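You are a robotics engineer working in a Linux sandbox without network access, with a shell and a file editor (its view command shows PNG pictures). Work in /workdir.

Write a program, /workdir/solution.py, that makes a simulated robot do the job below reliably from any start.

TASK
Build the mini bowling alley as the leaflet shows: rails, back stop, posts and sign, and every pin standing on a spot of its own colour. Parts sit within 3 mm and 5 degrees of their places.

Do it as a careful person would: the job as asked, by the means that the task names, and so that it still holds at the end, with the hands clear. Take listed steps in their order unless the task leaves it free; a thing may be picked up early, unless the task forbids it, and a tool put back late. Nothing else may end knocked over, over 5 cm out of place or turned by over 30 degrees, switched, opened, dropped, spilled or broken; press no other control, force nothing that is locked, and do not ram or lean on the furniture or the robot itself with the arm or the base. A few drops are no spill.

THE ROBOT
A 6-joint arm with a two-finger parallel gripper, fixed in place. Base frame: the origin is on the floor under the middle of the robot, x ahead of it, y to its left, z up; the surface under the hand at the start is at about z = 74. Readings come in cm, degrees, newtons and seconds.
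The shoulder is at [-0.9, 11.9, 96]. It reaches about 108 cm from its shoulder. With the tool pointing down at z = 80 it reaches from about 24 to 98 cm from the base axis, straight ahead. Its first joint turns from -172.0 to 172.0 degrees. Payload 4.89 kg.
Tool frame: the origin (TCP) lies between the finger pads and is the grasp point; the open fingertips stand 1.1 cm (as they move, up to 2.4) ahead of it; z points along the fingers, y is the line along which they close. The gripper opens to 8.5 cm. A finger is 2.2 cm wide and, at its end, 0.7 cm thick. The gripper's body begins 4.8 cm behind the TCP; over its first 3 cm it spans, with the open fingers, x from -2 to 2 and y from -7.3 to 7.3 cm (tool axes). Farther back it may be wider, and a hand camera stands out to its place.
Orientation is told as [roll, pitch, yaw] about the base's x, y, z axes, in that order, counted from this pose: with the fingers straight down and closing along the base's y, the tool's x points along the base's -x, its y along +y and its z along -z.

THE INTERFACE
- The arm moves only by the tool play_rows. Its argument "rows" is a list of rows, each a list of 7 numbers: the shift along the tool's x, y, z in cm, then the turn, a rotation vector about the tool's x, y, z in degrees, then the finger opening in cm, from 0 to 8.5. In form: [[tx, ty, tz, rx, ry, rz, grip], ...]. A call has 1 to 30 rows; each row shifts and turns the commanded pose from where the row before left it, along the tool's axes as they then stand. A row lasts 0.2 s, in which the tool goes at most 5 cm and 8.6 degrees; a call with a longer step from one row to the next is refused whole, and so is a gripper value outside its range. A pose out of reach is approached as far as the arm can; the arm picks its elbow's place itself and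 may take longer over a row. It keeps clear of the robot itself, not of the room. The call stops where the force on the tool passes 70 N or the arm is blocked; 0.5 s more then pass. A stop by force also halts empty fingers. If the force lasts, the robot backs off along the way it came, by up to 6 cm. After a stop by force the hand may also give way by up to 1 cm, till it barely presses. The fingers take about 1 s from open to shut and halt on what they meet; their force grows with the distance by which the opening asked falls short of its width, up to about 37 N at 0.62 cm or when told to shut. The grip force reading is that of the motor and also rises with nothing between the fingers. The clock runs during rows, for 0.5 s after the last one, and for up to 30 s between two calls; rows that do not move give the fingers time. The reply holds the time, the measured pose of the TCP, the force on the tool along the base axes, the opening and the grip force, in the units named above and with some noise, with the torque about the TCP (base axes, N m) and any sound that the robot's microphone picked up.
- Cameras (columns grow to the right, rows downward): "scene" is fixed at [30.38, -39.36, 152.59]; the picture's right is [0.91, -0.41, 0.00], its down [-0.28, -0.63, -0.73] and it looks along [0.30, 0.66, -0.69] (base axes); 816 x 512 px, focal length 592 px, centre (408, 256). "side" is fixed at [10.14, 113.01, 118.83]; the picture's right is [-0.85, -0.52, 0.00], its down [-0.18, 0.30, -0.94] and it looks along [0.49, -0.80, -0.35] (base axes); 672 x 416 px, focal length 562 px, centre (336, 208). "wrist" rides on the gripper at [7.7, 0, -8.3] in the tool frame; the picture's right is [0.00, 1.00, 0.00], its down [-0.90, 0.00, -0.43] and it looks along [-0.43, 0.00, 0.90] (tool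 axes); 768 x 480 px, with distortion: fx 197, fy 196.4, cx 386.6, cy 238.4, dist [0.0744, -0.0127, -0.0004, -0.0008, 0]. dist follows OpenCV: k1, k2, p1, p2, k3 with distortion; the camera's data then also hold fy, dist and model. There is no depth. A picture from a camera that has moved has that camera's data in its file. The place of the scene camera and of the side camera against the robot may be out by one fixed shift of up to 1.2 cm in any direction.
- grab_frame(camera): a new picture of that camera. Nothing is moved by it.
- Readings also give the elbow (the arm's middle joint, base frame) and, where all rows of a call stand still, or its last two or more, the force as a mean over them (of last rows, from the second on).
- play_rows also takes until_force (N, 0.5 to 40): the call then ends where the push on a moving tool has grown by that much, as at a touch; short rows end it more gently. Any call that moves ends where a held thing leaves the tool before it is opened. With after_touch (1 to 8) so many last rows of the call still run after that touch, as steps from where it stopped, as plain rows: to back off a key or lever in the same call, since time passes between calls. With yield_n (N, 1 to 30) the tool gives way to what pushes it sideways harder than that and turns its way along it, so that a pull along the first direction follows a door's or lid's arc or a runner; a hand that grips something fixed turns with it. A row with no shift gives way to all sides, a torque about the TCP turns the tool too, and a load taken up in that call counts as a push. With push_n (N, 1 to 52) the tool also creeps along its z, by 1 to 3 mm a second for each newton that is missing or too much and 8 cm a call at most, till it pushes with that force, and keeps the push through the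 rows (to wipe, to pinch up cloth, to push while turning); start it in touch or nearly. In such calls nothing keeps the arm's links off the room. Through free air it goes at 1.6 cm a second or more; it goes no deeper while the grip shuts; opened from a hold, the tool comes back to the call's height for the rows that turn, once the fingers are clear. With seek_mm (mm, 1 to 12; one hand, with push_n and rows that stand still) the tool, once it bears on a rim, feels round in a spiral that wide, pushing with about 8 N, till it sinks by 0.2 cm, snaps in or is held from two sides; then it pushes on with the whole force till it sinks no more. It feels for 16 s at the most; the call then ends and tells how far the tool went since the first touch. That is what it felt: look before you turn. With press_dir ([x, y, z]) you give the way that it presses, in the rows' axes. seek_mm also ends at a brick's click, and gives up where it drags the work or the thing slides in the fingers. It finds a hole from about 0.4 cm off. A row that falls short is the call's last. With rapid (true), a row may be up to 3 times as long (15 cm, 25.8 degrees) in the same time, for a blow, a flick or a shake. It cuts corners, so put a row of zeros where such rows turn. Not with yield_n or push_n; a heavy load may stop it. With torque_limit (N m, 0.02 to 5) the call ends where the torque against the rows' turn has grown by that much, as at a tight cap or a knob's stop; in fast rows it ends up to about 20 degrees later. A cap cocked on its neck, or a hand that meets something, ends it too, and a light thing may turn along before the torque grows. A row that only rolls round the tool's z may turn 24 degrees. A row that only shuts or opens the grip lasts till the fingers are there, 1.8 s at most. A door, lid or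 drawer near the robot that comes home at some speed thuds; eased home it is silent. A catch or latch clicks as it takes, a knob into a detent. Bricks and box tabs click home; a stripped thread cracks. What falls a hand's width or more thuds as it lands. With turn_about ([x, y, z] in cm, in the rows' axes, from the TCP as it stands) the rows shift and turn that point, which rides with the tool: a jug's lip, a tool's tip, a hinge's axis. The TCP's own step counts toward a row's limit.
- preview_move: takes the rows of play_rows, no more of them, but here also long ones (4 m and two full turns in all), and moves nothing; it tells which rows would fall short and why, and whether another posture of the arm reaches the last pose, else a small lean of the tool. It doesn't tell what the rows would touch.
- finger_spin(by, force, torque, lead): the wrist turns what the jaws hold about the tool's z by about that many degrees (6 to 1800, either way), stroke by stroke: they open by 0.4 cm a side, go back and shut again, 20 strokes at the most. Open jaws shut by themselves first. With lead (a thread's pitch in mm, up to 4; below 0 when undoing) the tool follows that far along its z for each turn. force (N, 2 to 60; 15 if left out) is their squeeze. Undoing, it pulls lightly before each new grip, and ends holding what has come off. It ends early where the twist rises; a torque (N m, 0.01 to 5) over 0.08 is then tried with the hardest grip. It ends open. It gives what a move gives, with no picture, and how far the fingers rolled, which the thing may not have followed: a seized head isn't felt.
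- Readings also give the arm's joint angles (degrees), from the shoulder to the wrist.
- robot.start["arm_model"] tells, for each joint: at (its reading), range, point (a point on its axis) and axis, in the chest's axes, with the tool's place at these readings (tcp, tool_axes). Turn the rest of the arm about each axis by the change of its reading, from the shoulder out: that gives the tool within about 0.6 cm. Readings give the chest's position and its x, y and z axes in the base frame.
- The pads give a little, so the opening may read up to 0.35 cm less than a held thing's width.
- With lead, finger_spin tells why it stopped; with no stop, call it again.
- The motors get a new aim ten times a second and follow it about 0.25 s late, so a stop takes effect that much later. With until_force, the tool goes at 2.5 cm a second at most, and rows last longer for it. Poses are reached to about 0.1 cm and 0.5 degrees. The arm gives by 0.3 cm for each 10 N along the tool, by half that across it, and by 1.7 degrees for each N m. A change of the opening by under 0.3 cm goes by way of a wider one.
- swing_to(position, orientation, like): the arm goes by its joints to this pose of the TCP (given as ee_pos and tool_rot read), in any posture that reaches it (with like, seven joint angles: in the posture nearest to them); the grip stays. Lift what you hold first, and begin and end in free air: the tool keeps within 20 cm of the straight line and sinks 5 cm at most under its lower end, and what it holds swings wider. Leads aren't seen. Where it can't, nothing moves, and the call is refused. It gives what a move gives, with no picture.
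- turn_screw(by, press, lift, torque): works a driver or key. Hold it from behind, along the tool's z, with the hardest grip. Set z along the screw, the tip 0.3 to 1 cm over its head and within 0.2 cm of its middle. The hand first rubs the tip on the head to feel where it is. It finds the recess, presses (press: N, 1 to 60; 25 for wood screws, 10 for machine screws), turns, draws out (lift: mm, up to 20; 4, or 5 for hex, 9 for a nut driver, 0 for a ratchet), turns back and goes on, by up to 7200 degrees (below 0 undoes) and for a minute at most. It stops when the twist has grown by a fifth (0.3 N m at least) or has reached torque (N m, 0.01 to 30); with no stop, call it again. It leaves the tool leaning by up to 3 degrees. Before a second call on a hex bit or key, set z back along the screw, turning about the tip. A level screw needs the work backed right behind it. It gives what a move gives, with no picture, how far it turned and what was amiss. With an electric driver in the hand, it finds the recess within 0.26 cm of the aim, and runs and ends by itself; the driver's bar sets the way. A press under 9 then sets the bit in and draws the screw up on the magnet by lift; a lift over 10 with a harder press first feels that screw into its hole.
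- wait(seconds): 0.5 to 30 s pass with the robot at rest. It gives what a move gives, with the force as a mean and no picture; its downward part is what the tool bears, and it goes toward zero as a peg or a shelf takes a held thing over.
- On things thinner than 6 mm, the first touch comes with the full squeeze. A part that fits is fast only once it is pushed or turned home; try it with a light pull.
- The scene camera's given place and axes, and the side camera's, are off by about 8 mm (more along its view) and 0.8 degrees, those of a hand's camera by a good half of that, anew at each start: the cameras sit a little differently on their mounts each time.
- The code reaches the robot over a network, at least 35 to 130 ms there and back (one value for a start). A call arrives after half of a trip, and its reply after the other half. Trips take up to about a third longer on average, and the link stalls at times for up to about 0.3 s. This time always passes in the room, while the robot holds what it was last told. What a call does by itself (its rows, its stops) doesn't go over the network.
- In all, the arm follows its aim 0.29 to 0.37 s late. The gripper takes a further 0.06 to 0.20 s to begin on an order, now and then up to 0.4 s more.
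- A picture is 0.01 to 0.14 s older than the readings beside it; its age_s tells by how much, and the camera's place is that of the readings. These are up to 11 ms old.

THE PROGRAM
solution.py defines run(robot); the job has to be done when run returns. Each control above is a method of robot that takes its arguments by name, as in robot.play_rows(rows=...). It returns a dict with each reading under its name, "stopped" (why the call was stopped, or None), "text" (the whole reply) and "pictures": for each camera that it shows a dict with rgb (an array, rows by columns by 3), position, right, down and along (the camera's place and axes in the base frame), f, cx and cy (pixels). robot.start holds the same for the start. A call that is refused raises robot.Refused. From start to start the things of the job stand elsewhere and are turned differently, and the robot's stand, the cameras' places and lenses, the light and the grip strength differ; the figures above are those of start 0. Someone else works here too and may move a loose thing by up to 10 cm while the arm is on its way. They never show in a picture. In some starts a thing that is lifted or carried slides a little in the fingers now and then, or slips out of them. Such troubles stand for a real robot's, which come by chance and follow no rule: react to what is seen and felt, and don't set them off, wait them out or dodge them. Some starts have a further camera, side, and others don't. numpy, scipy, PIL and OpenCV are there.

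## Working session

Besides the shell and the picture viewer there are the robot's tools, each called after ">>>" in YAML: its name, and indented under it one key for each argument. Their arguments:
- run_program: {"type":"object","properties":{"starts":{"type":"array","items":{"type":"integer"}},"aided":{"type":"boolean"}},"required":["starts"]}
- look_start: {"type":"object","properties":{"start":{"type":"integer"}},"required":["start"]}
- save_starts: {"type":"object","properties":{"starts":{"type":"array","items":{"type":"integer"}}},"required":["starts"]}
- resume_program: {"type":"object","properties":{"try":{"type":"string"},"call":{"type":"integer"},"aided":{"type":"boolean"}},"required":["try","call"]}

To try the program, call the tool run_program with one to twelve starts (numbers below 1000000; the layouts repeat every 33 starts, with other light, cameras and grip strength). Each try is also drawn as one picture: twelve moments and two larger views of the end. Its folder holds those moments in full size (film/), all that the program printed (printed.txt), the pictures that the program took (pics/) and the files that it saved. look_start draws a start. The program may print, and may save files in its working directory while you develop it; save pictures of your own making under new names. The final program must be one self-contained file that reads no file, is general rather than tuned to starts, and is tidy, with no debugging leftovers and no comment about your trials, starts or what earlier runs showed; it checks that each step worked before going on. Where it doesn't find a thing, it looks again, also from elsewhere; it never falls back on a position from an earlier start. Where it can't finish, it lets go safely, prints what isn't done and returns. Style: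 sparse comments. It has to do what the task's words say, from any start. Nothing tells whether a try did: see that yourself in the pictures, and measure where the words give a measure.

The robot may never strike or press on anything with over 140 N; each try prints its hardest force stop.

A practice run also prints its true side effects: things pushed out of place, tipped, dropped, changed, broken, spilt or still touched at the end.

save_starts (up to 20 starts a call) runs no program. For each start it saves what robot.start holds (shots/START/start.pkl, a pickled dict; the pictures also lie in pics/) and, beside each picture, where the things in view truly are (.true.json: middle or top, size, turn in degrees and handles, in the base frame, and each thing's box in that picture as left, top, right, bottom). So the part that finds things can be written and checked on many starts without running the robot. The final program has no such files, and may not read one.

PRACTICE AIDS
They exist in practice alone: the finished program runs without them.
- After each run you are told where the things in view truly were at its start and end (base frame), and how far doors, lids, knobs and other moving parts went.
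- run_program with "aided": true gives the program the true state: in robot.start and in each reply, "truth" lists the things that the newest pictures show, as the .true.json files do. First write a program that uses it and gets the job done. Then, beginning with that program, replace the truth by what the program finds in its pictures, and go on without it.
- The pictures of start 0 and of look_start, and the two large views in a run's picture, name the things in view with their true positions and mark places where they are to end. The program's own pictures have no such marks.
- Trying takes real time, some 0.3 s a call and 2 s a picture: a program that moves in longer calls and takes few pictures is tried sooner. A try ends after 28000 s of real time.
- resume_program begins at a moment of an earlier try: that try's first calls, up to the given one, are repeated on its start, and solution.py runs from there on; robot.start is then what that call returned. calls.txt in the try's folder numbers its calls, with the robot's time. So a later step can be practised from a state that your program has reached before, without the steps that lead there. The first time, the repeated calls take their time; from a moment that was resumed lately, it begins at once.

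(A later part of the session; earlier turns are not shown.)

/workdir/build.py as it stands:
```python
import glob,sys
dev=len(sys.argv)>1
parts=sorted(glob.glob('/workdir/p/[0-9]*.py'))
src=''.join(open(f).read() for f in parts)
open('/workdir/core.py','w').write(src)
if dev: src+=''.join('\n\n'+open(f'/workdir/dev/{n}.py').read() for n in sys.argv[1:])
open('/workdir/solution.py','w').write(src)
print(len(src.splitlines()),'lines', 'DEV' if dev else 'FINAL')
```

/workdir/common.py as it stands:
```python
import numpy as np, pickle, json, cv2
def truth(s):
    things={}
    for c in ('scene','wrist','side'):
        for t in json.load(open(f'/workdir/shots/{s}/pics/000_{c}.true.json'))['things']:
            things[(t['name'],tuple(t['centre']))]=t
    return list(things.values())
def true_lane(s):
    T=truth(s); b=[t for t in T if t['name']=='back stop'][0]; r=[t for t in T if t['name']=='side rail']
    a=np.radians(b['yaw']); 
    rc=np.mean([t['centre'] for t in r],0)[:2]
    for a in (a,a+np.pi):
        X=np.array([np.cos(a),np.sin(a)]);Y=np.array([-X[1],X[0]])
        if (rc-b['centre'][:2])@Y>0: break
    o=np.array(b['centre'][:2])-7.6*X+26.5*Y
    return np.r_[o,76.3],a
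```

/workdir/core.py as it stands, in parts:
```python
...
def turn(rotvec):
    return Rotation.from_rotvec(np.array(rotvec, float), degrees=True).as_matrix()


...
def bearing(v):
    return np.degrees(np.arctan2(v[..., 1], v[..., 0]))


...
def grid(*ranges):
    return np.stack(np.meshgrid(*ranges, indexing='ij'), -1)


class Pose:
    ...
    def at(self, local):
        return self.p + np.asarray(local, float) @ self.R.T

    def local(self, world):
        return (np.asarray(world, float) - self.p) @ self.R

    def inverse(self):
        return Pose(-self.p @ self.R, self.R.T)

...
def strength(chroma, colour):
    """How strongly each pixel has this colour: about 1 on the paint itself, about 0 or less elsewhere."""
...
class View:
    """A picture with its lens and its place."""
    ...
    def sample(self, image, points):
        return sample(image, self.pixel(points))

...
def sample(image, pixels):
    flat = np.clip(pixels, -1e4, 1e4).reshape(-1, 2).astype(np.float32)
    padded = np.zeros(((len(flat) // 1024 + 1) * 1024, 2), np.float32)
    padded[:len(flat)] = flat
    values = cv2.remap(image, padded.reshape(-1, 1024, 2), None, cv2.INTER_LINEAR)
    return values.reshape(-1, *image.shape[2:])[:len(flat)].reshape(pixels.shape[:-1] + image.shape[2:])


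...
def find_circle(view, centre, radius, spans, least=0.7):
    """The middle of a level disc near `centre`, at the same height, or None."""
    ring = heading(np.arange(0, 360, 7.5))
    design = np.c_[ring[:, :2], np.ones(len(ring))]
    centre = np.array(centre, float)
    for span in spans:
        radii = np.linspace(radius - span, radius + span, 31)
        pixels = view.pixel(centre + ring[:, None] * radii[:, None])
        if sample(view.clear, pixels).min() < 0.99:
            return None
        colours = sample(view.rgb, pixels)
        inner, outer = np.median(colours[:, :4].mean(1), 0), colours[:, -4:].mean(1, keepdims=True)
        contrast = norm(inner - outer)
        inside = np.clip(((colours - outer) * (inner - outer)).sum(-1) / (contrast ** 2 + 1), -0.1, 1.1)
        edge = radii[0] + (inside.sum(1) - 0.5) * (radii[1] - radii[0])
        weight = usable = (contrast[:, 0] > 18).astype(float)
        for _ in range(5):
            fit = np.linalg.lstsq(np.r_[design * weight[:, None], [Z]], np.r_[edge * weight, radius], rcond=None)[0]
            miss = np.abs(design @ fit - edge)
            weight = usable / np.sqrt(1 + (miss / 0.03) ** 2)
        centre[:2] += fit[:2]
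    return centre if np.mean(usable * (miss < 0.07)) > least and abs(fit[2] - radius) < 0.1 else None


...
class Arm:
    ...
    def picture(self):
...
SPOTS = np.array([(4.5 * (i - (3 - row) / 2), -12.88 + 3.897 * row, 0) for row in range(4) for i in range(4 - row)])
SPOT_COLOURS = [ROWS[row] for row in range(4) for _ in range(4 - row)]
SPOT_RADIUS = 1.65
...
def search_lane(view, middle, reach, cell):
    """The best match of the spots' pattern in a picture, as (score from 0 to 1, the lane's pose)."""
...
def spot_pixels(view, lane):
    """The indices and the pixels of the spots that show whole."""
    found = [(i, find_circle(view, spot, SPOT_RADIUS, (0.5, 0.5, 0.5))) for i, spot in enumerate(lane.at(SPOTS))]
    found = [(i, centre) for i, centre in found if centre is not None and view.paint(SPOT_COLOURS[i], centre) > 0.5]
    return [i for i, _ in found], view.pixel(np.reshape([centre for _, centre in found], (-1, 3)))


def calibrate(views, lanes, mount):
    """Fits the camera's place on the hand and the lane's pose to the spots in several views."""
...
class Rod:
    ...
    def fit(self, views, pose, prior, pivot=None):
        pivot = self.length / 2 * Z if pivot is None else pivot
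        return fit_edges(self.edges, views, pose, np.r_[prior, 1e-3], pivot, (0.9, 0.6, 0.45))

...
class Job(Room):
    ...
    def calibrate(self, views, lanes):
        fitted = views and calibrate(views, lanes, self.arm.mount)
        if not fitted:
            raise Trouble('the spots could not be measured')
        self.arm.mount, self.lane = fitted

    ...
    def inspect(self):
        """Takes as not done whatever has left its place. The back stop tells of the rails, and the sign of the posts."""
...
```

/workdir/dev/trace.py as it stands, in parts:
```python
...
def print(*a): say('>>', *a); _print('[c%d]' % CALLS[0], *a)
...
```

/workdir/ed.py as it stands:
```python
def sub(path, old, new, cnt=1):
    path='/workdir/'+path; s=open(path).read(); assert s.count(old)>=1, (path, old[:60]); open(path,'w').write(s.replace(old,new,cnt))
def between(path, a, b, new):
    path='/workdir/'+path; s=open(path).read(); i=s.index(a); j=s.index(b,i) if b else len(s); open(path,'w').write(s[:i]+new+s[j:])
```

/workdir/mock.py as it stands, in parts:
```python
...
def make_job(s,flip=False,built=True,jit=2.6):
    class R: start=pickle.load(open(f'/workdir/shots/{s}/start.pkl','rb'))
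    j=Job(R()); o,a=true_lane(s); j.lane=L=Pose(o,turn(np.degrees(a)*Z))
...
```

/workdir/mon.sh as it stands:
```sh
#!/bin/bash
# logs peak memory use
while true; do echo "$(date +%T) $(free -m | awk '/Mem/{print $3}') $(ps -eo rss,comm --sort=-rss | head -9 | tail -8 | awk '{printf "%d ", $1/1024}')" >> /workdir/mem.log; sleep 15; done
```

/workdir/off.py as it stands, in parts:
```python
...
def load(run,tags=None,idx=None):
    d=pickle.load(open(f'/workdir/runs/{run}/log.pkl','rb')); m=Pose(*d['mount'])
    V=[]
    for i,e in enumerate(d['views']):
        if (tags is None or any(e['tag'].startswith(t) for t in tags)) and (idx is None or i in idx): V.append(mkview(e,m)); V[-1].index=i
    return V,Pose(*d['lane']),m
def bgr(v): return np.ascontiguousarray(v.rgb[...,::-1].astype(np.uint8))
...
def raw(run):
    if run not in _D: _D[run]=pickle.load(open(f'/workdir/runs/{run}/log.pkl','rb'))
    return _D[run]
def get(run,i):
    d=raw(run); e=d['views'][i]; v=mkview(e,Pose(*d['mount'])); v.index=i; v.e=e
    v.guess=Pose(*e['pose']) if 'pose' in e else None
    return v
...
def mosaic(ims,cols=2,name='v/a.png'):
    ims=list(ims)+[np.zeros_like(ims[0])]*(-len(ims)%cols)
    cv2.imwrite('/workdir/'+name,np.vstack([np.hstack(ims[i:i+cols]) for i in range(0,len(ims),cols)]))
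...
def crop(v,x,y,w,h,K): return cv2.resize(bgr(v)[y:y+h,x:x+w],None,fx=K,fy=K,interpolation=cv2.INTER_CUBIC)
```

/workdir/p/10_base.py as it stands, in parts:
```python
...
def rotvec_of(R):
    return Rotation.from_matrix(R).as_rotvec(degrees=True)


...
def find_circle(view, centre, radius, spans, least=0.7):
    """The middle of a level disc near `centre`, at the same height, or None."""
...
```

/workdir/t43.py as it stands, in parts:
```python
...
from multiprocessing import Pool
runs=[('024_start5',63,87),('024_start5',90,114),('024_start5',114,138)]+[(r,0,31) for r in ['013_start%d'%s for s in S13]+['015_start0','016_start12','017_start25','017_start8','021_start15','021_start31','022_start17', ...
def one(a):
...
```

View /workdir/v/a.png

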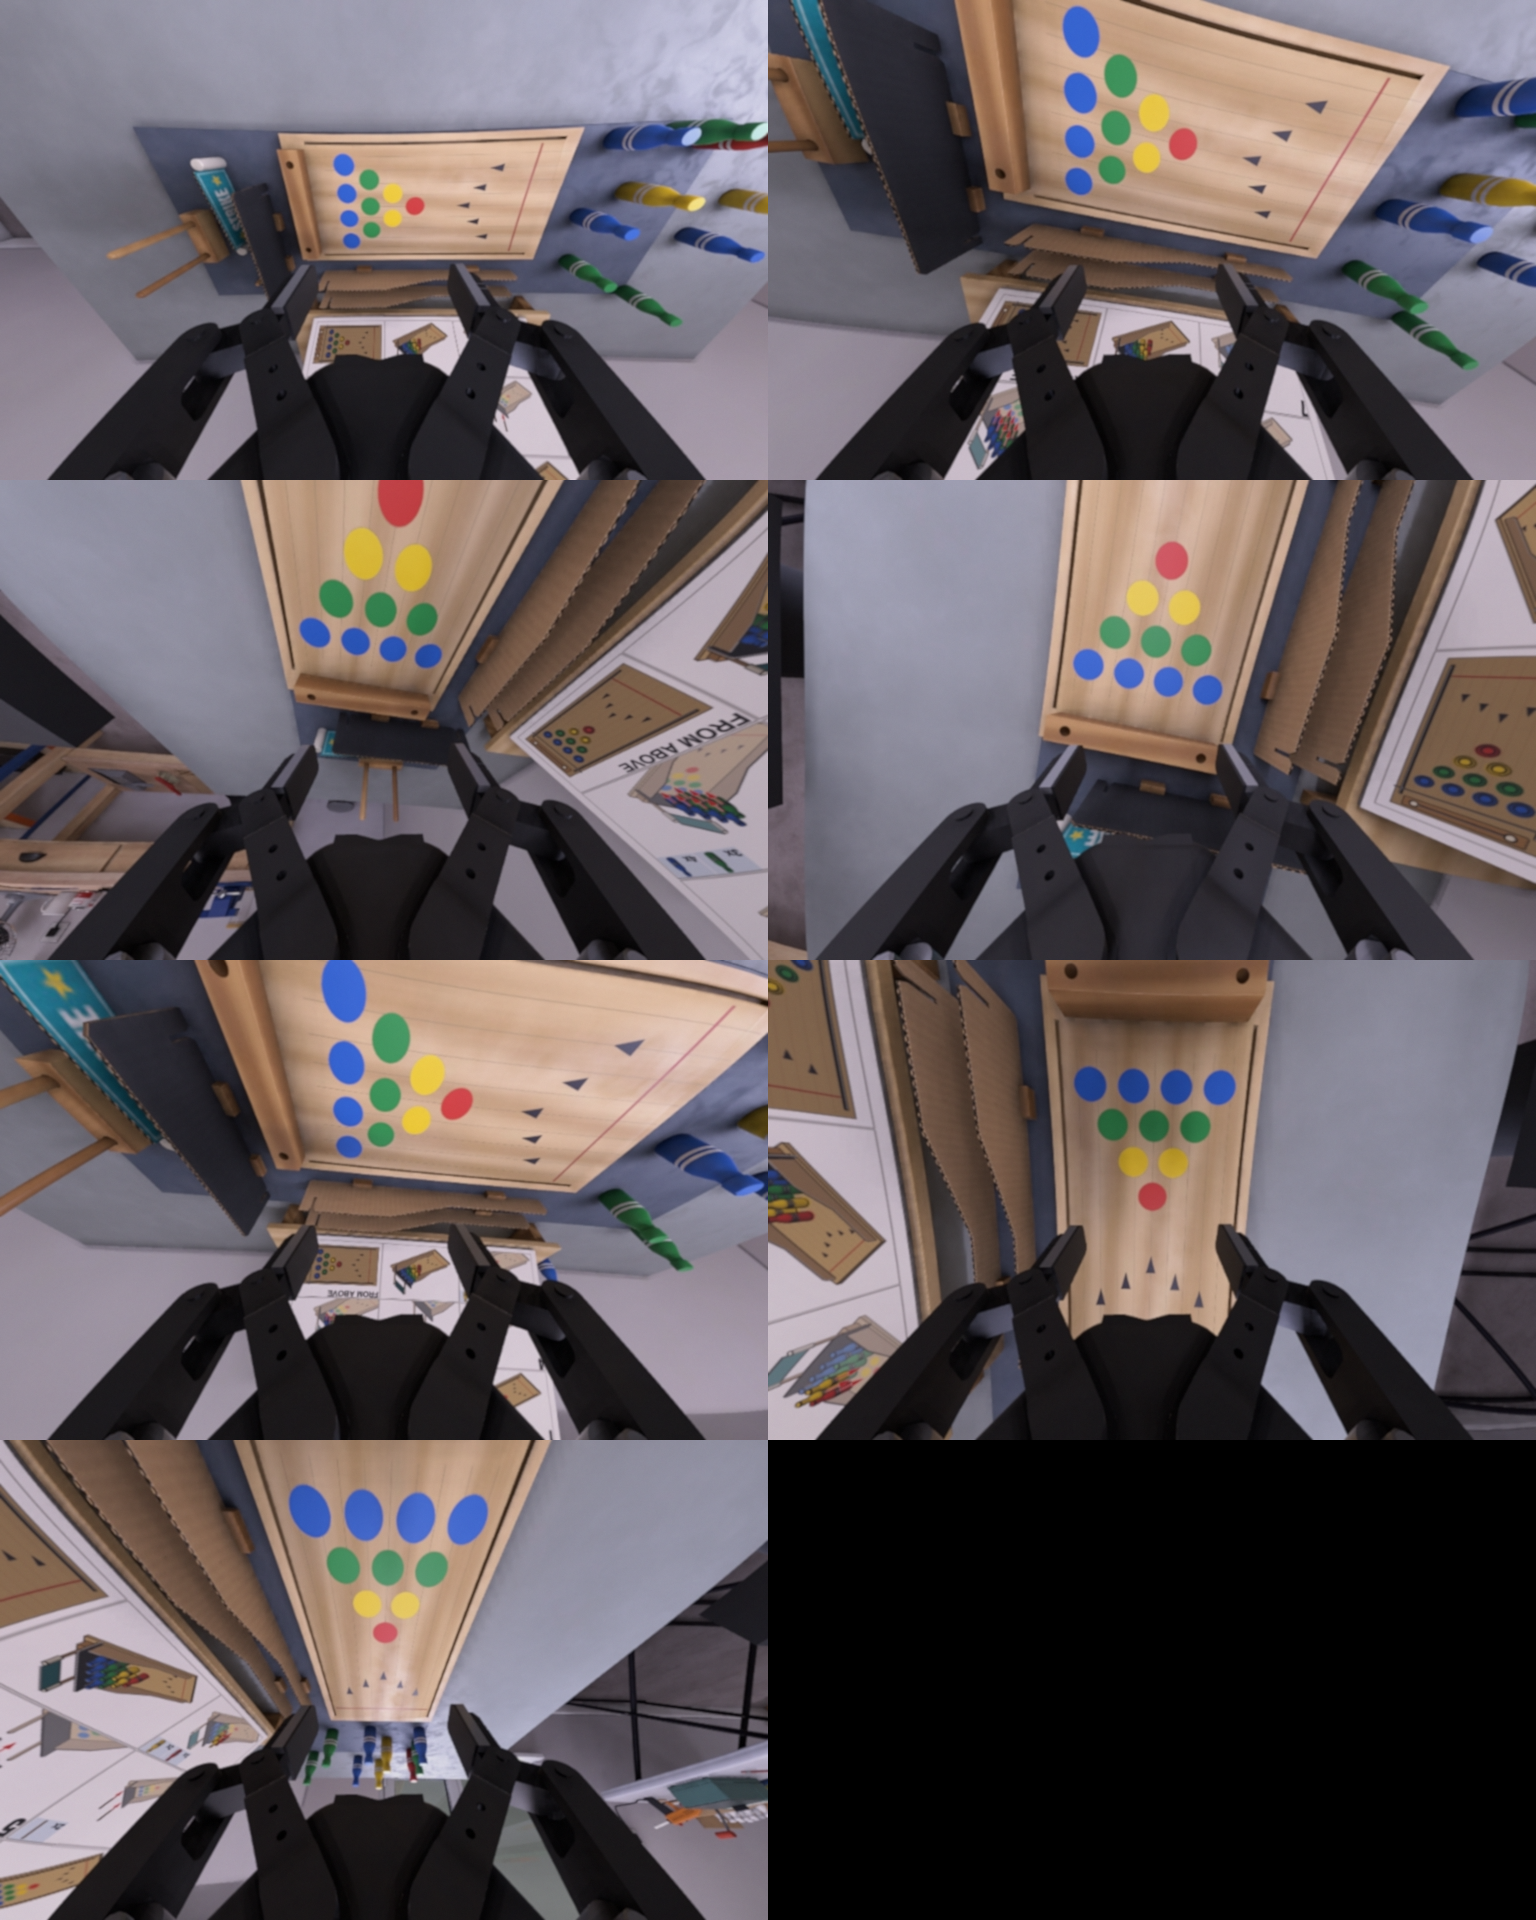

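```bash
cd /workdir && pgrep -a mon.sh; cat > t50.py <<'E'
from off import *
import json,sys
def frompics(run,names,mount=None):
    V=[]
    for f in names:
        j=json.load(open(f)); j['rgb']=cv2.imread(f[:-4]+'png')[...,::-1].copy()
        V.append(j)
    return V
if __name__=='__main__':
    fs=sorted(glob.glob('runs/026_start16/pics/*wrist.json'))
    P=frompics('',fs); print({k:v for k,v in P[1].items() if k!='rgb'})
E
python t50.py
```

```text
{'position': [58.2, 11.23, 100.51], 'right': [-0.2134, 0.9769, 0.0013], 'down': [0.8817, 0.192, 0.4309], 'along': [0.4206, 0.0931, -0.9024], 'f': 197.0, 'cx': 386.6, 'cy': 238.4, 'fy': 196.4, 'dist': [0.0744, -0.0127, -0.0004, -0.0008, 0], 'model': 'radial', 'age_s': 0.04}
```

```bash
cd /workdir && cat > t50.py <<'E'
from off import *
import json,sys,core
M0=Pose(*raw('024_start5')['views'][0]['mount'])
def frompic(f,mount=M0,opening=8.5):
    j=json.load(open(f)); j['rgb']=cv2.imread(f[:-4]+'png')[...,::-1].copy()
    tool=View(j).pose@M0.inverse()
    class R:
        def grab_frame(s,camera): return {'pictures':{'wrist':j}}
    a=Arm.__new__(Arm); a.robot=R(); a.pose=tool; a.opening=opening; a.mount=mount
    return a.picture()
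if __name__=='__main__':
    fs=sorted(glob.glob('runs/026_start16/pics/*wrist.json'))[1:]
    V=[frompic(f) for f in fs]
    o,a=true_lane(16); L=Pose(o,turn(np.degrees(a)*Z)); hub=L.at(SPOTS.mean(0))
    lanes=[]
    for v in V:
        s,f=search_lane(v,hub,16,0.25); lanes.append(f)
        print(round(s,2),L.local(f.p),bearing(f.x),spot_pixels(v,f)[0],[np.round(strength(v.sample(v.chroma,sp),c),2) for sp,c in zip(f.at(SPOTS),SPOT_COLOURS)])
    print(calibrate(V,lanes,M0))
E
python t50.py
```

```text
0.96 [0.25 0.   0.  ] 0.0 [] [np.float32(0.88), np.float32(0.91), np.float32(0.92), np.float32(0.97), np.float32(0.82), np.float32(0.8), np.float32(0.84), np.float32(1.41), np.float32(1.5), np.float32(0.92)]
0.9 [-0.25 -0.25  0.  ] 0.0 [] [np.float32(0.96), np.float32(0.97), np.float32(0.97), np.float32(0.98), np.float32(0.89), np.float32(0.87), np.float32(0.93), np.float32(1.56), np.float32(1.69), np.float32(0.0)]
0.93 [-0.25  0.    0.  ] 0.0 [] [np.float32(0.72), np.float32(0.65), np.float32(0.71), np.float32(0.83), np.float32(0.68), np.float32(0.64), np.float32(0.75), np.float32(1.09), np.float32(1.21), np.float32(0.82)]
0.95 [ 0.25 -0.25  0.  ] 0.0 [] [np.float32(0.87), np.float32(0.93), np.float32(0.95), np.float32(0.86), np.float32(0.75), np.float32(0.82), np.float32(0.83), np.float32(1.45), np.float32(1.64), np.float32(0.97)]
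0.94 [0.5 0.  0. ] 0.0 [] [np.float32(0.91), np.float32(0.98), np.float32(0.98), np.float32(0.99), np.float32(0.9), np.float32(0.91), np.float32(0.93), np.float32(1.68), np.float32(1.77), np.float32(0.97)]
0.96 [0.5  0.25 0.  ] 0.0 [] [np.float32(0.7), np.float32(0.64), np.float32(0.71), np.float32(0.83), np.float32(0.62), np.float32(0.63), np.float32(0.73), np.float32(1.05), np.float32(1.21), np.float32(0.77)]
None
```

```bash
cd /workdir && cat > t51.py <<'E'
from t50 import *
import inspect
src=inspect.getsource(core.find_circle).replace("    return centre if np.mean","    INFO.append((np.mean(usable*(miss<0.07)),fit[2]-radius,np.median(contrast)))\n    return centre if np.mean")
core.INFO=[]; exec(src,core.__dict__)
fs=sorted(glob.glob('runs/026_start16/pics/*wrist.json'))[1:]
V=[frompic(f) for f in fs]
o,a=true_lane(16); L=Pose(o,turn(np.degrees(a)*Z)); hub=L.at(SPOTS.mean(0))
for v in V[:4]:
    s,f=search_lane(v,hub,16,0.25); core.INFO.clear(); core.spot_pixels(v,f); print(np.array(core.INFO).T)
for run in ('024_start5','022_start20','026_start14','026_start18'):
    v=get(run,0); core.INFO.clear(); core.spot_pixels(v,Pose(*raw(run)['lane'])); print(run,np.array(core.INFO).T[1])
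cv2.imwrite('v/a.png',np.hstack([crop(V[0],280,0,200,200,4),crop(get('024_start5',0),280,0,200,200,4)]))
E
python t51.py
```

```text
[[  1.     1.     1.     1.     1.     1.     1.     1.     1.  ]
 [ -0.11  -0.12  -0.12  -0.13  -0.13  -0.13  -0.1   -0.11  -0.11]
 [178.82 162.38 147.39 150.35 140.8  132.64  85.82  87.99 115.01]]
[[  1.     1.     1.     1.     1.     1.     1.     1.     1.  ]
 [ -0.12  -0.12  -0.13  -0.12  -0.13  -0.13  -0.13  -0.11  -0.13]
 [158.05 158.14 144.46 134.88 139.57 132.66 122.17  87.34  90.89]]
[[  1.     1.     1.     1.     1.     1.     1.     1.     1.     1.  ]
 [ -0.13  -0.12  -0.13  -0.12  -0.14  -0.13  -0.12  -0.11  -0.12  -0.11]
 [159.97 158.92 149.24 146.33 125.84 119.73 119.78  69.36  78.17 100.62]]
[[  1.     1.     1.     1.     1.     1.     1.     1.     1.  ]
 [ -0.11  -0.13  -0.11  -0.13  -0.13  -0.14  -0.11  -0.12  -0.12]
 [180.04 166.89 141.77 150.8  150.23 137.15  89.43  95.43 125.48]]
024_start5 [-0.   -0.   -0.01 -0.01 -0.01 -0.02 -0.01 -0.   -0.02 -0.01]
022_start20 [-0.   -0.02 -0.01 -0.01 -0.02 -0.02 -0.   -0.02 -0.01]
026_start14 [-0.01 -0.01 -0.02 -0.03 -0.02 -0.03 -0.03 -0.01 -0.02 -0.03]
026_start18 [ 0.    0.01 -0.   -0.    0.   -0.01 -0.    0.01 -0.01  0.  ]
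```

View /workdir/v/a.png

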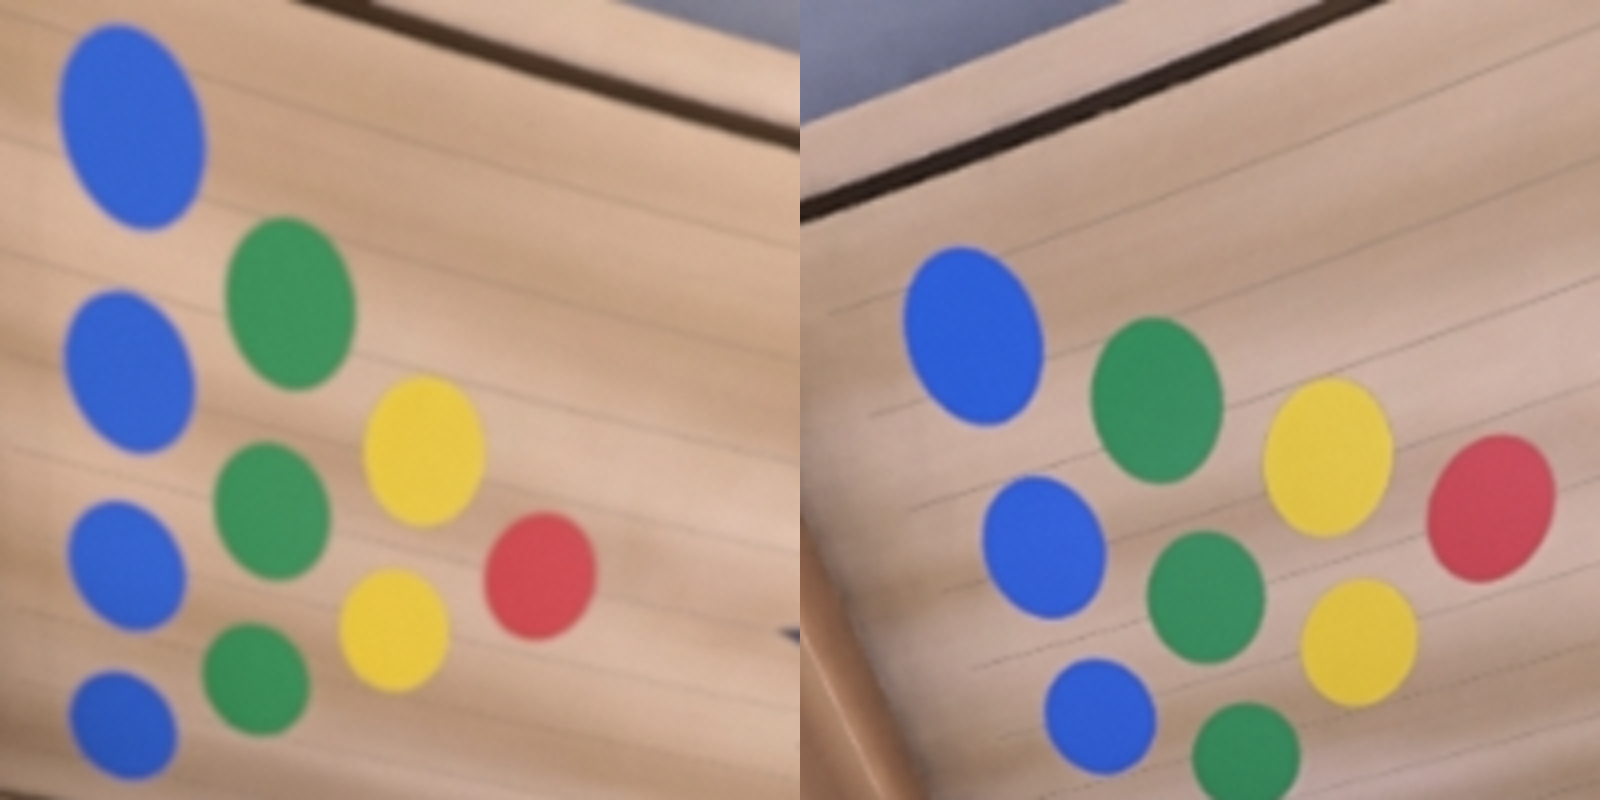

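```bash
cd /workdir && cat > t51.py <<'E'
from t50 import *
import inspect
src=inspect.getsource(core.find_circle).replace("    return centre if np.mean","    INFO.append((np.mean(usable*(miss<0.07)),fit[2]-radius,*centre[:2]))\n    return centre if np.mean")
core.INFO=[]; exec(src,core.__dict__)
fs=sorted(glob.glob('runs/026_start16/pics/*wrist.json'))[1:]
V=[frompic(f) for f in fs]
o,a=true_lane(16); L=Pose(o,turn(np.degrees(a)*Z)); hub=L.at(SPOTS.mean(0))
for v in V[2:4]:
    s,f=search_lane(v,hub,16,0.25); core.INFO.clear(); core.spot_pixels(v,f); print((np.array(core.INFO)[:,2:]-o[:2]).T)
print(SPOTS.T)
for s in range(33):
    st=pickle.load(open(f'shots/{s}/start.pkl','rb')); o,a=true_lane(s); L=Pose(o,turn(np.degrees(a)*Z)); out=[]
    for cam in ('wrist','scene','side'):
        if cam not in st['pictures']: continue
        v=View(st['pictures'][cam]); sc,f=search_lane(v,L.at(SPOTS.mean(0)),12,0.25); core.INFO.clear()
        if sc>0.4: core.spot_pixels(v,f)
        I=np.array(core.INFO).reshape(-1,4); I=I[I[:,0]>0.7]
        if len(I): out.append('%s %d r%.2f'%(cam,len(I),SPOT_RADIUS+np.median(I[:,1])))
    print(s,out,{tuple(t['size']) for t in truth(s) if 'pin' in t['name']}, {tuple(t['size']) for t in truth(s) if 'pin' not in t['name']}=={(38.4,0.3,6.1),(22.8,0.3,8.2),(1,1,13.5),(15.6,1.6,5.5)})
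E
python t51.py
```

```text
[[ -6.55  -2.36   1.82   6.01  -4.5   -0.31   3.86  -2.43   1.75  -0.4 ]
 [-12.83 -12.79 -12.74 -12.69  -9.19  -9.14  -9.09  -5.54  -5.48  -1.86]]
[[ -1.74   2.44   6.66  -3.88   0.31   4.49  -1.8    2.37   0.21]
 [-13.03 -12.99 -12.94  -9.4   -9.36  -9.33  -5.74  -5.7   -2.07]]
[[ -6.75  -2.25   2.25   6.75  -4.5    0.     4.5   -2.25   2.25   0.  ]
 [-12.88 -12.88 -12.88 -12.88  -8.98  -8.98  -8.98  -5.09  -5.09  -1.19]
 [  0.     0.     0.     0.     0.     0.     0.     0.     0.     0.  ]]
0 ['wrist 7 r1.62', 'scene 10 r1.63', 'side 10 r1.61'] {(3.0, 2.9, 8.5)} True
1 ['wrist 10 r1.61', 'scene 10 r1.58', 'side 10 r1.60'] {(3.0, 2.9, 8.5)} True
2 ['wrist 10 r1.67', 'scene 10 r1.62', 'side 10 r1.62'] {(3.0, 2.9, 8.5)} True
3 ['wrist 10 r1.62', 'scene 10 r1.57', 'side 10 r1.62'] {(3.0, 2.9, 8.5)} True
4 ['wrist 10 r1.63', 'scene 10 r1.60', 'side 10 r1.58'] {(3.0, 2.9, 8.5)} True
5 ['wrist 10 r1.60', 'scene 10 r1.59', 'side 7 r1.58'] {(3.0, 2.9, 8.5)} True
6 ['wrist 10 r1.67', 'scene 10 r1.61', 'side 6 r1.57'] {(3.0, 2.9, 8.5)} True
7 ['wrist 9 r1.64', 'scene 10 r1.57', 'side 10 r1.60'] {(3.0, 2.9, 8.5)} True
8 ['wrist 10 r1.59', 'scene 10 r1.61', 'side 10 r1.61'] {(3.0, 2.9, 8.5)} True
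9 ['wrist 10 r1.66', 'scene 10 r1.60', 'side 10 r1.65'] {(3.0, 2.9, 8.5)} True
10 ['wrist 8 r1.62', 'scene 10 r1.59', 'side 10 r1.60'] {(3.0, 2.9, 8.5)} True
11 ['scene 10 r1.60', 'side 10 r1.59'] {(3.0, 2.9, 8.5)} True
12 ['wrist 10 r1.64', 'scene 10 r1.58', 'side 10 r1.61'] {(3.0, 2.9, 8.5)} True
13 ['wrist 10 r1.57', 'scene 10 r1.62', 'side 10 r1.60'] {(3.0, 2.9, 8.5)} True
14 ['wrist 4 r1.63', 'scene 7 r1.59', 'side 10 r1.58'] {(3.0, 2.9, 8.5)} True
15 ['scene 10 r1.62', 'side 10 r1.58'] {(3.0, 2.9, 8.5)} True
16 ['wrist 10 r1.55', 'scene 10 r1.59', 'side 10 r1.60'] {(3.0, 2.9, 8.5)} True
17 ['wrist 10 r1.60', 'scene 10 r1.61', 'side 7 r1.57'] {(3.0, 2.9, 8.5)} True
18 ['wrist 9 r1.61', 'scene 10 r1.58', 'side 10 r1.60'] {(3.0, 2.9, 8.5)} True
19 ['wrist 10 r1.61', 'scene 10 r1.59', 'side 10 r1.58'] {(3.0, 2.9, 8.5)} True
20 ['wrist 10 r1.61', 'scene 10 r1.62', 'side 6 r1.64'] {(3.0, 2.9, 8.5)} True
21 ['wrist 6 r1.60', 'scene 10 r1.57', 'side 7 r1.59'] {(3.0, 2.9, 8.5)} True
22 ['wrist 10 r1.62', 'scene 10 r1.61', 'side 10 r1.59'] {(3.0, 2.9, 8.5)} True
23 ['wrist 10 r1.61', 'scene 10 r1.61', 'side 10 r1.62'] {(3.0, 2.9, 8.5)} True
24 ['wrist 10 r1.62', 'scene 10 r1.59', 'side 10 r1.60'] {(3.0, 2.9, 8.5)} True
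25 ['wrist 5 r1.62', 'scene 10 r1.61', 'side 7 r1.60'] {(3.0, 2.9, 8.5)} True
26 ['wrist 4 r1.61', 'scene 10 r1.63', 'side 10 r1.59'] {(3.0, 2.9, 8.5)} True
27 ['wrist 10 r1.60', 'scene 10 r1.62', 'side 10 r1.59'] {(3.0, 2.9, 8.5)} True
28 ['wrist 10 r1.61', 'scene 10 r1.60', 'side 10 r1.62'] {(3.0, 2.9, 8.5)} True
29 ['wrist 9 r1.60', 'scene 10 r1.62', 'side 6 r1.60'] {(3.0, 2.9, 8.5)} True
30 ['wrist 10 r1.63', 'scene 10 r1.59', 'side 10 r1.60'] {(3.0, 2.9, 8.5)} True
31 ['wrist 10 r1.64', 'scene 10 r1.65', 'side 9 r1.60'] {(3.0, 2.9, 8.5)} True
32 ['wrist 7 r1.64', 'scene 10 r1.66', 'side 10 r1.58'] {(3.0, 2.9, 8.5)} True
```

```bash
cd /workdir && python - <<'E'
from ed import sub as S, between as B
S('p/10_base.py','def find_circle(view, centre, radius, spans, least=0.7):','def find_circle(view, centre, radius, spans, least=0.7, slack=0.1):')
S('p/10_base.py','abs(fit[2] - radius) < 0.1 else None','abs(fit[2] - radius) < slack else None')
S('p/30_lane.py','def spot_pixels(view, lane):','def spot_pixels(view, lane, slack=0.1):')
S('p/30_lane.py','find_circle(view, spot, SPOT_RADIUS, (0.5, 0.5, 0.5)))','find_circle(view, spot, SPOT_RADIUS, (0.5,) * 3, slack=slack))')
S('p/30_lane.py','''    for _ in range(2):
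        seen = [spot_pixels(view, guess) for view, guess in zip(views, lanes)]''','''    for slack in (0.35, 0.1):
        seen = [spot_pixels(view, guess, slack) for view, guess in zip(views, lanes)]''')
E
python build.py log trace >/dev/null; cat > t52.py <<'E'
from t50 import *
fs=sorted(glob.glob('runs/026_start16/pics/*wrist.json'))[1:]
o,a=true_lane(16); L=Pose(o,turn(np.degrees(a)*Z)); hub=L.at(SPOTS.mean(0))
for extra in (0,1.0,2.0,-3.5,-5):
    m=M0@Pose(extra*Z)
    V=[frompic(f,m) for f in fs]
    r=[search_lane(v,hub,16,0.25) for v in V]
    c=calibrate(V,[f for s,f in r],m)
    print(extra,np.round([s for s,f in r],2), c and (M0.local(c[0].p),rotvec_of(M0.R.T@c[0].R),L.local(c[1].p)))
E
python t52.py
python - <<'E'
from off import *
ims=[]
for run,idx in (('026_start14',None),('026_start18',None)):
    d=raw(run); I=[i for i,e in enumerate(d['views']) if e['tag']=='close']; print(run,I)
    ims+=[bgr(get(run,i)) for i in (I[3],I[4],I[-3],I[-1])]
mosaic(ims)
E
```

```text
0 [0.96 0.9  0.93 0.95 0.94 0.96] (array([ 0.42,  0.44, -1.6 ]), array([-0.31, -0.4 ,  0.54]), array([ 0.04, -0.04, -0.  ]))
1.0 [0.85 0.8  0.78 0.86 0.78 0.86] (array([ 0.42,  0.44, -1.6 ]), array([-0.31, -0.4 ,  0.54]), array([ 0.04, -0.04, -0.  ]))
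2.0 [0.71 0.69 0.58 0.73 0.59 0.74] (array([ 0.42,  0.44, -1.6 ]), array([-0.31, -0.4 ,  0.54]), array([ 0.04, -0.04, -0.  ]))
-3.5 [0.97 0.99 0.9  0.99 0.91 0.99] (array([ 0.42,  0.44, -1.6 ]), array([-0.31, -0.4 ,  0.54]), array([ 0.04, -0.04, -0.  ]))
-5 [0.79 0.91 0.65 0.89 0.65 0.89] (array([ 0.42,  0.44, -1.6 ]), array([-0.31, -0.41,  0.54]), array([ 0.04, -0.04, -0.  ]))
026_start14 [57, 58, 59, 63, 64, 65, 66, 67, 68]
026_start18 [57, 58, 59, 62, 63, 64, 92, 93, 94]
```

View /workdir/v/a.png

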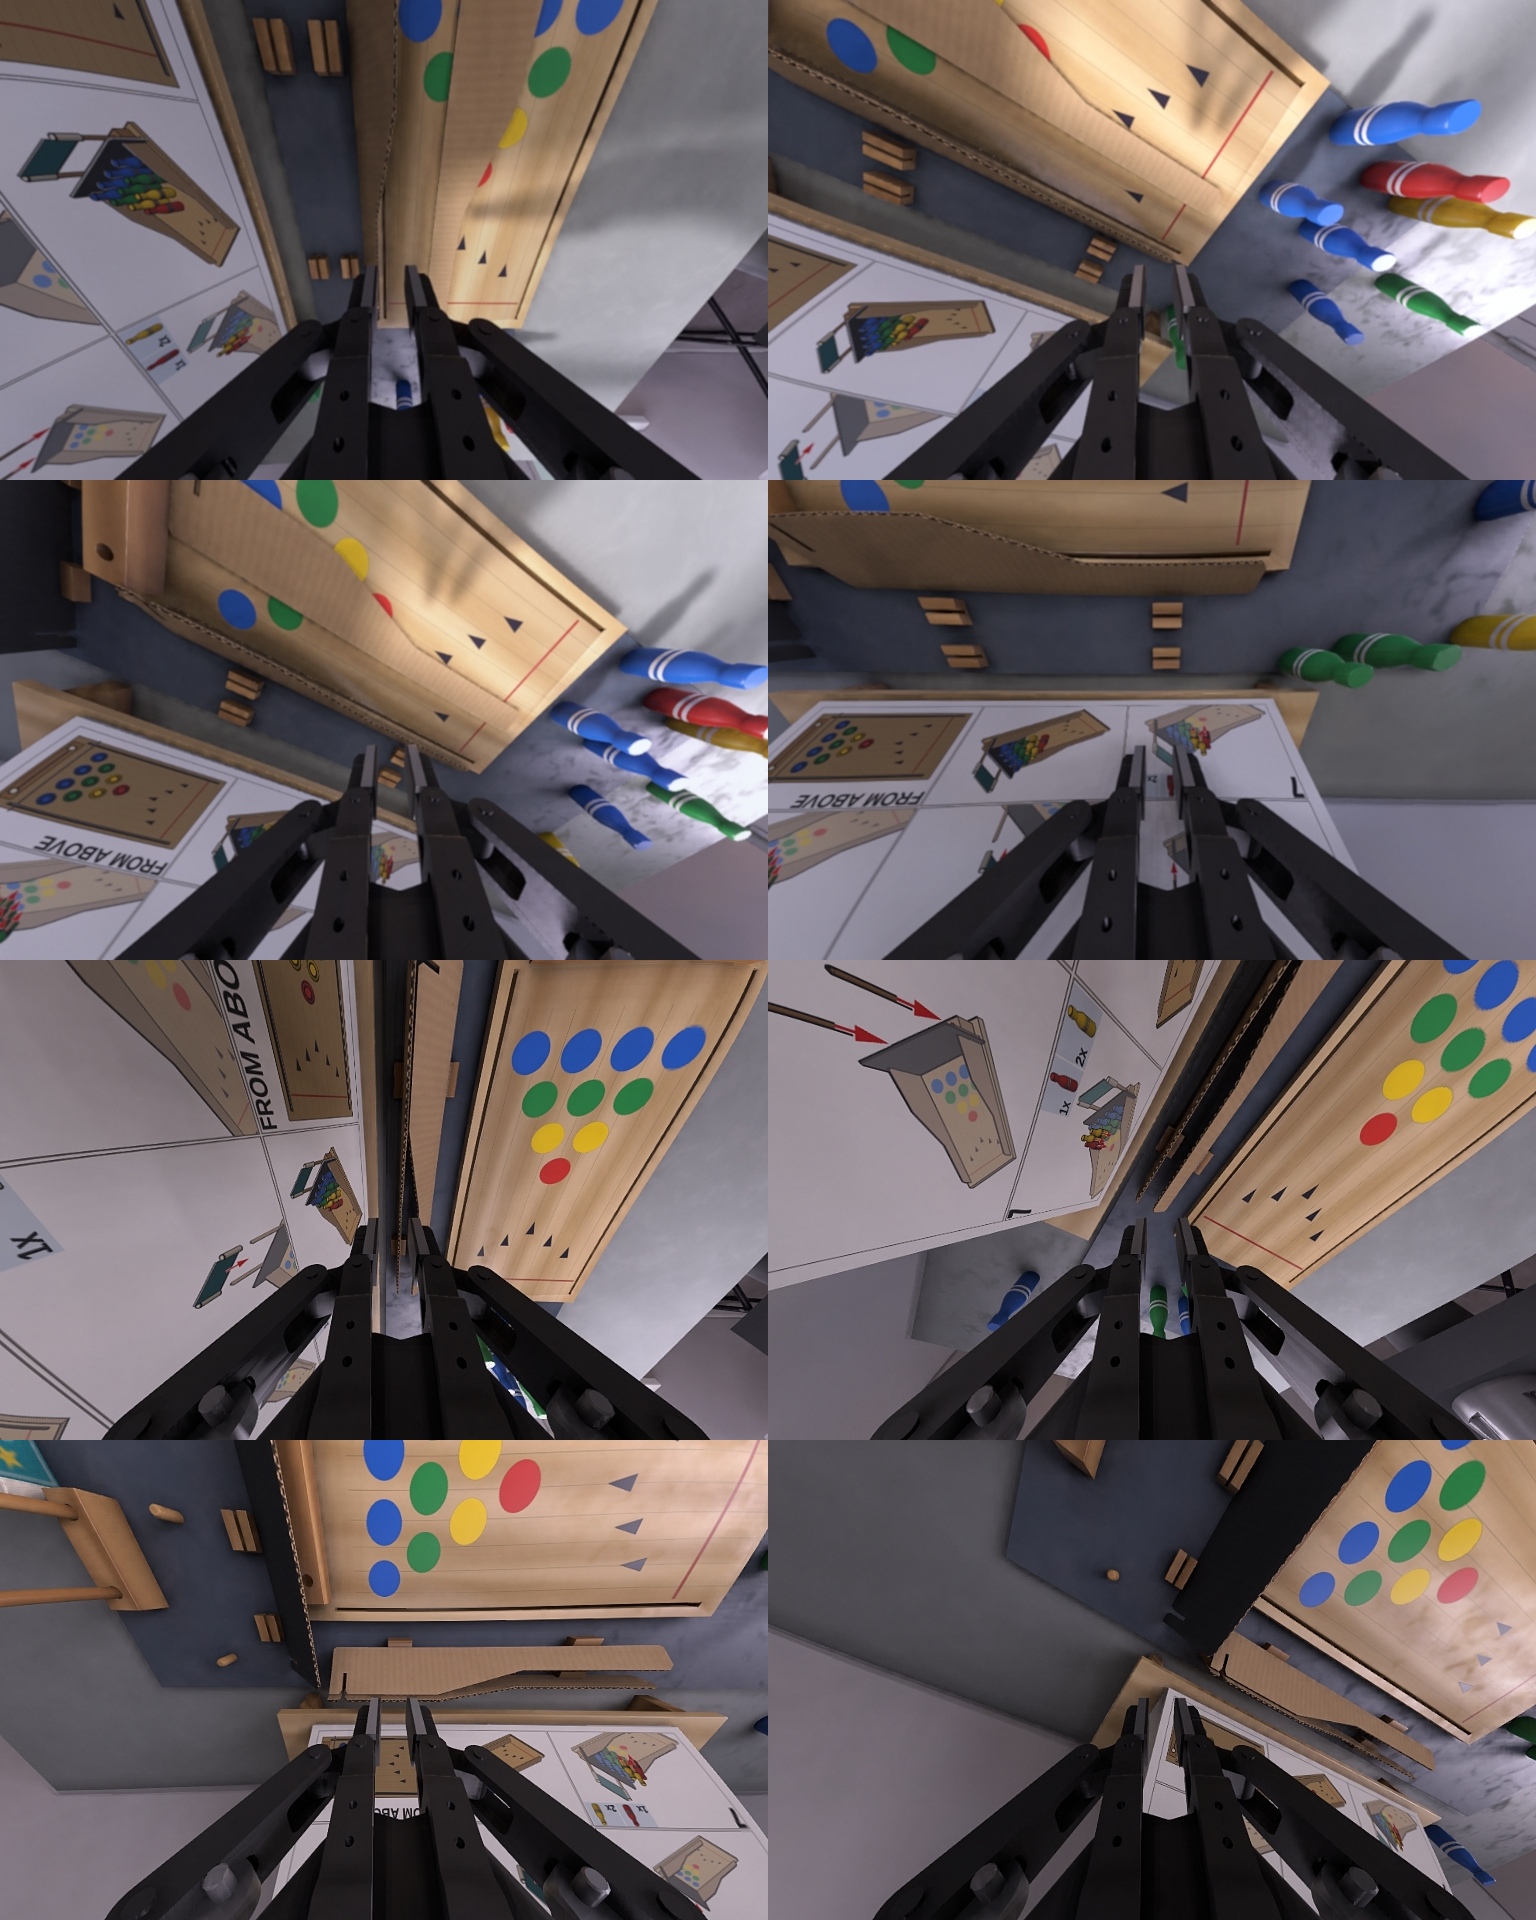

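```bash
cd /workdir && cat > t53.py <<'E'
from off import *
def ortho(v,pose,xs,zs,w=0.0):
    return np.clip(v.sample(v.rgb,pose.at(grid(xs,[w],zs)[:,0].transpose(1,0,2)))*v.sample(v.clear,pose.at(grid(xs,[w],zs)[:,0].transpose(1,0,2)))[...,None],0,255)[::-1,:,::-1].astype(np.uint8)
if __name__=='__main__':
    run='026_start14'; L=Pose(*raw(run)['lane'])
    P=L@Pose((3.85,0.8,0.15),np.array([Y,-Z,-X]).T); print(np.linalg.det(P.R))
    xs,zs=np.arange(-21,21,0.025),np.arange(-1.5,7.5,0.025)
    ims=[]
    for i in (57,58,59,40):
        v=get(run,i); im=np.ascontiguousarray(ortho(v,P,xs,zs,-0.15)); print(L.local(v.pose.p))
        for x in range(-20,21,2): cv2.line(im,(int((x+21)/.025),0),(int((x+21)/.025),12),(255,255,255),1); cv2.putText(im,str(x),(int((x+21)/.025)-8,26),0,0.4,(255,255,255))
        for z in range(-1,8): cv2.line(im,(0,int((7.5-z)/.025)),(14,int((7.5-z)/.025)),(255,255,255),1); cv2.putText(im,str(z),(16,int((7.5-z)/.025)+4),0,0.4,(255,255,255))
        ims.append(im)
    mosaic(ims,1)
E
python t53.py
```

```text
0.9999999999999993
[ 0.92 10.85 21.98]
[-7.88 -3.83 21.91]
[ 9.33 -4.44 22.11]
[-10.11 -20.21  29.75]
```

View /workdir/v/a.png

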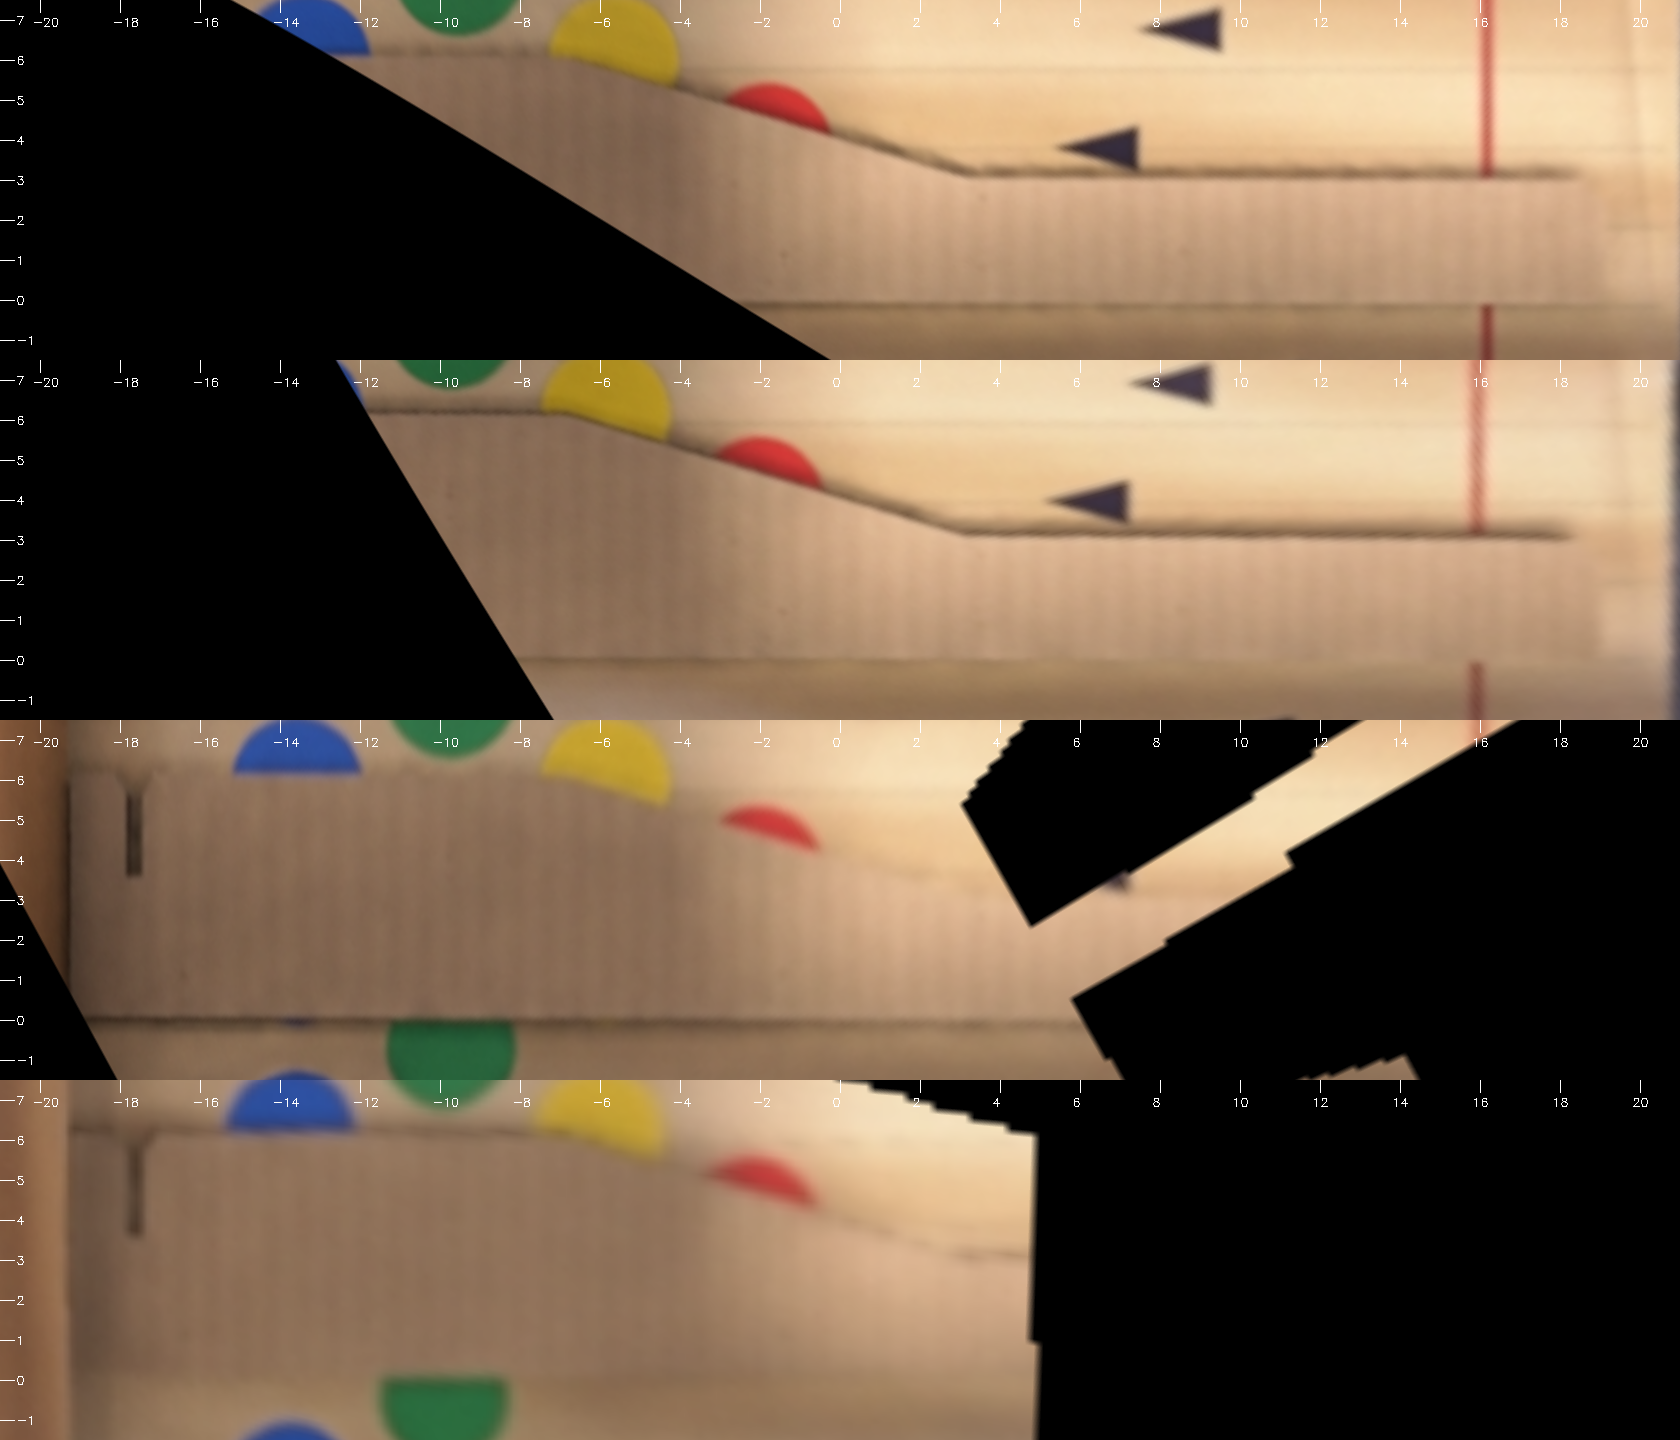

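```bash
cd /workdir && cat > t54.py <<'E'
from t50 import *
def hue(v):
    c=cv2.GaussianBlur(v.chroma,(0,0),1.0); u,w=c[...,0],c[...,1]
    h=np.clip((u+w+0.25)/0.4,0,1); col=cv2.applyColorMap((h*255).astype(np.uint8),cv2.COLORMAP_JET)
    return (col*((u-w)>0.2)[...,None]*v.clear[...,None]).astype(np.uint8)
V=[get('026_start14',58),get('026_start14',40),get('026_start18',92),get('024_start5',1),frompic('runs/026_start16/pics/007_wrist.json'),get('022_start20',4),get('021_start31',1),get('021_start15',1)]
ims=[]
for v in V: ims+=[cv2.resize(a,None,fx=.62,fy=.62,interpolation=cv2.INTER_AREA) for a in (bgr(v),hue(v))]
mosaic(ims,4)
E
python t54.py
```

```text
(no output)
```

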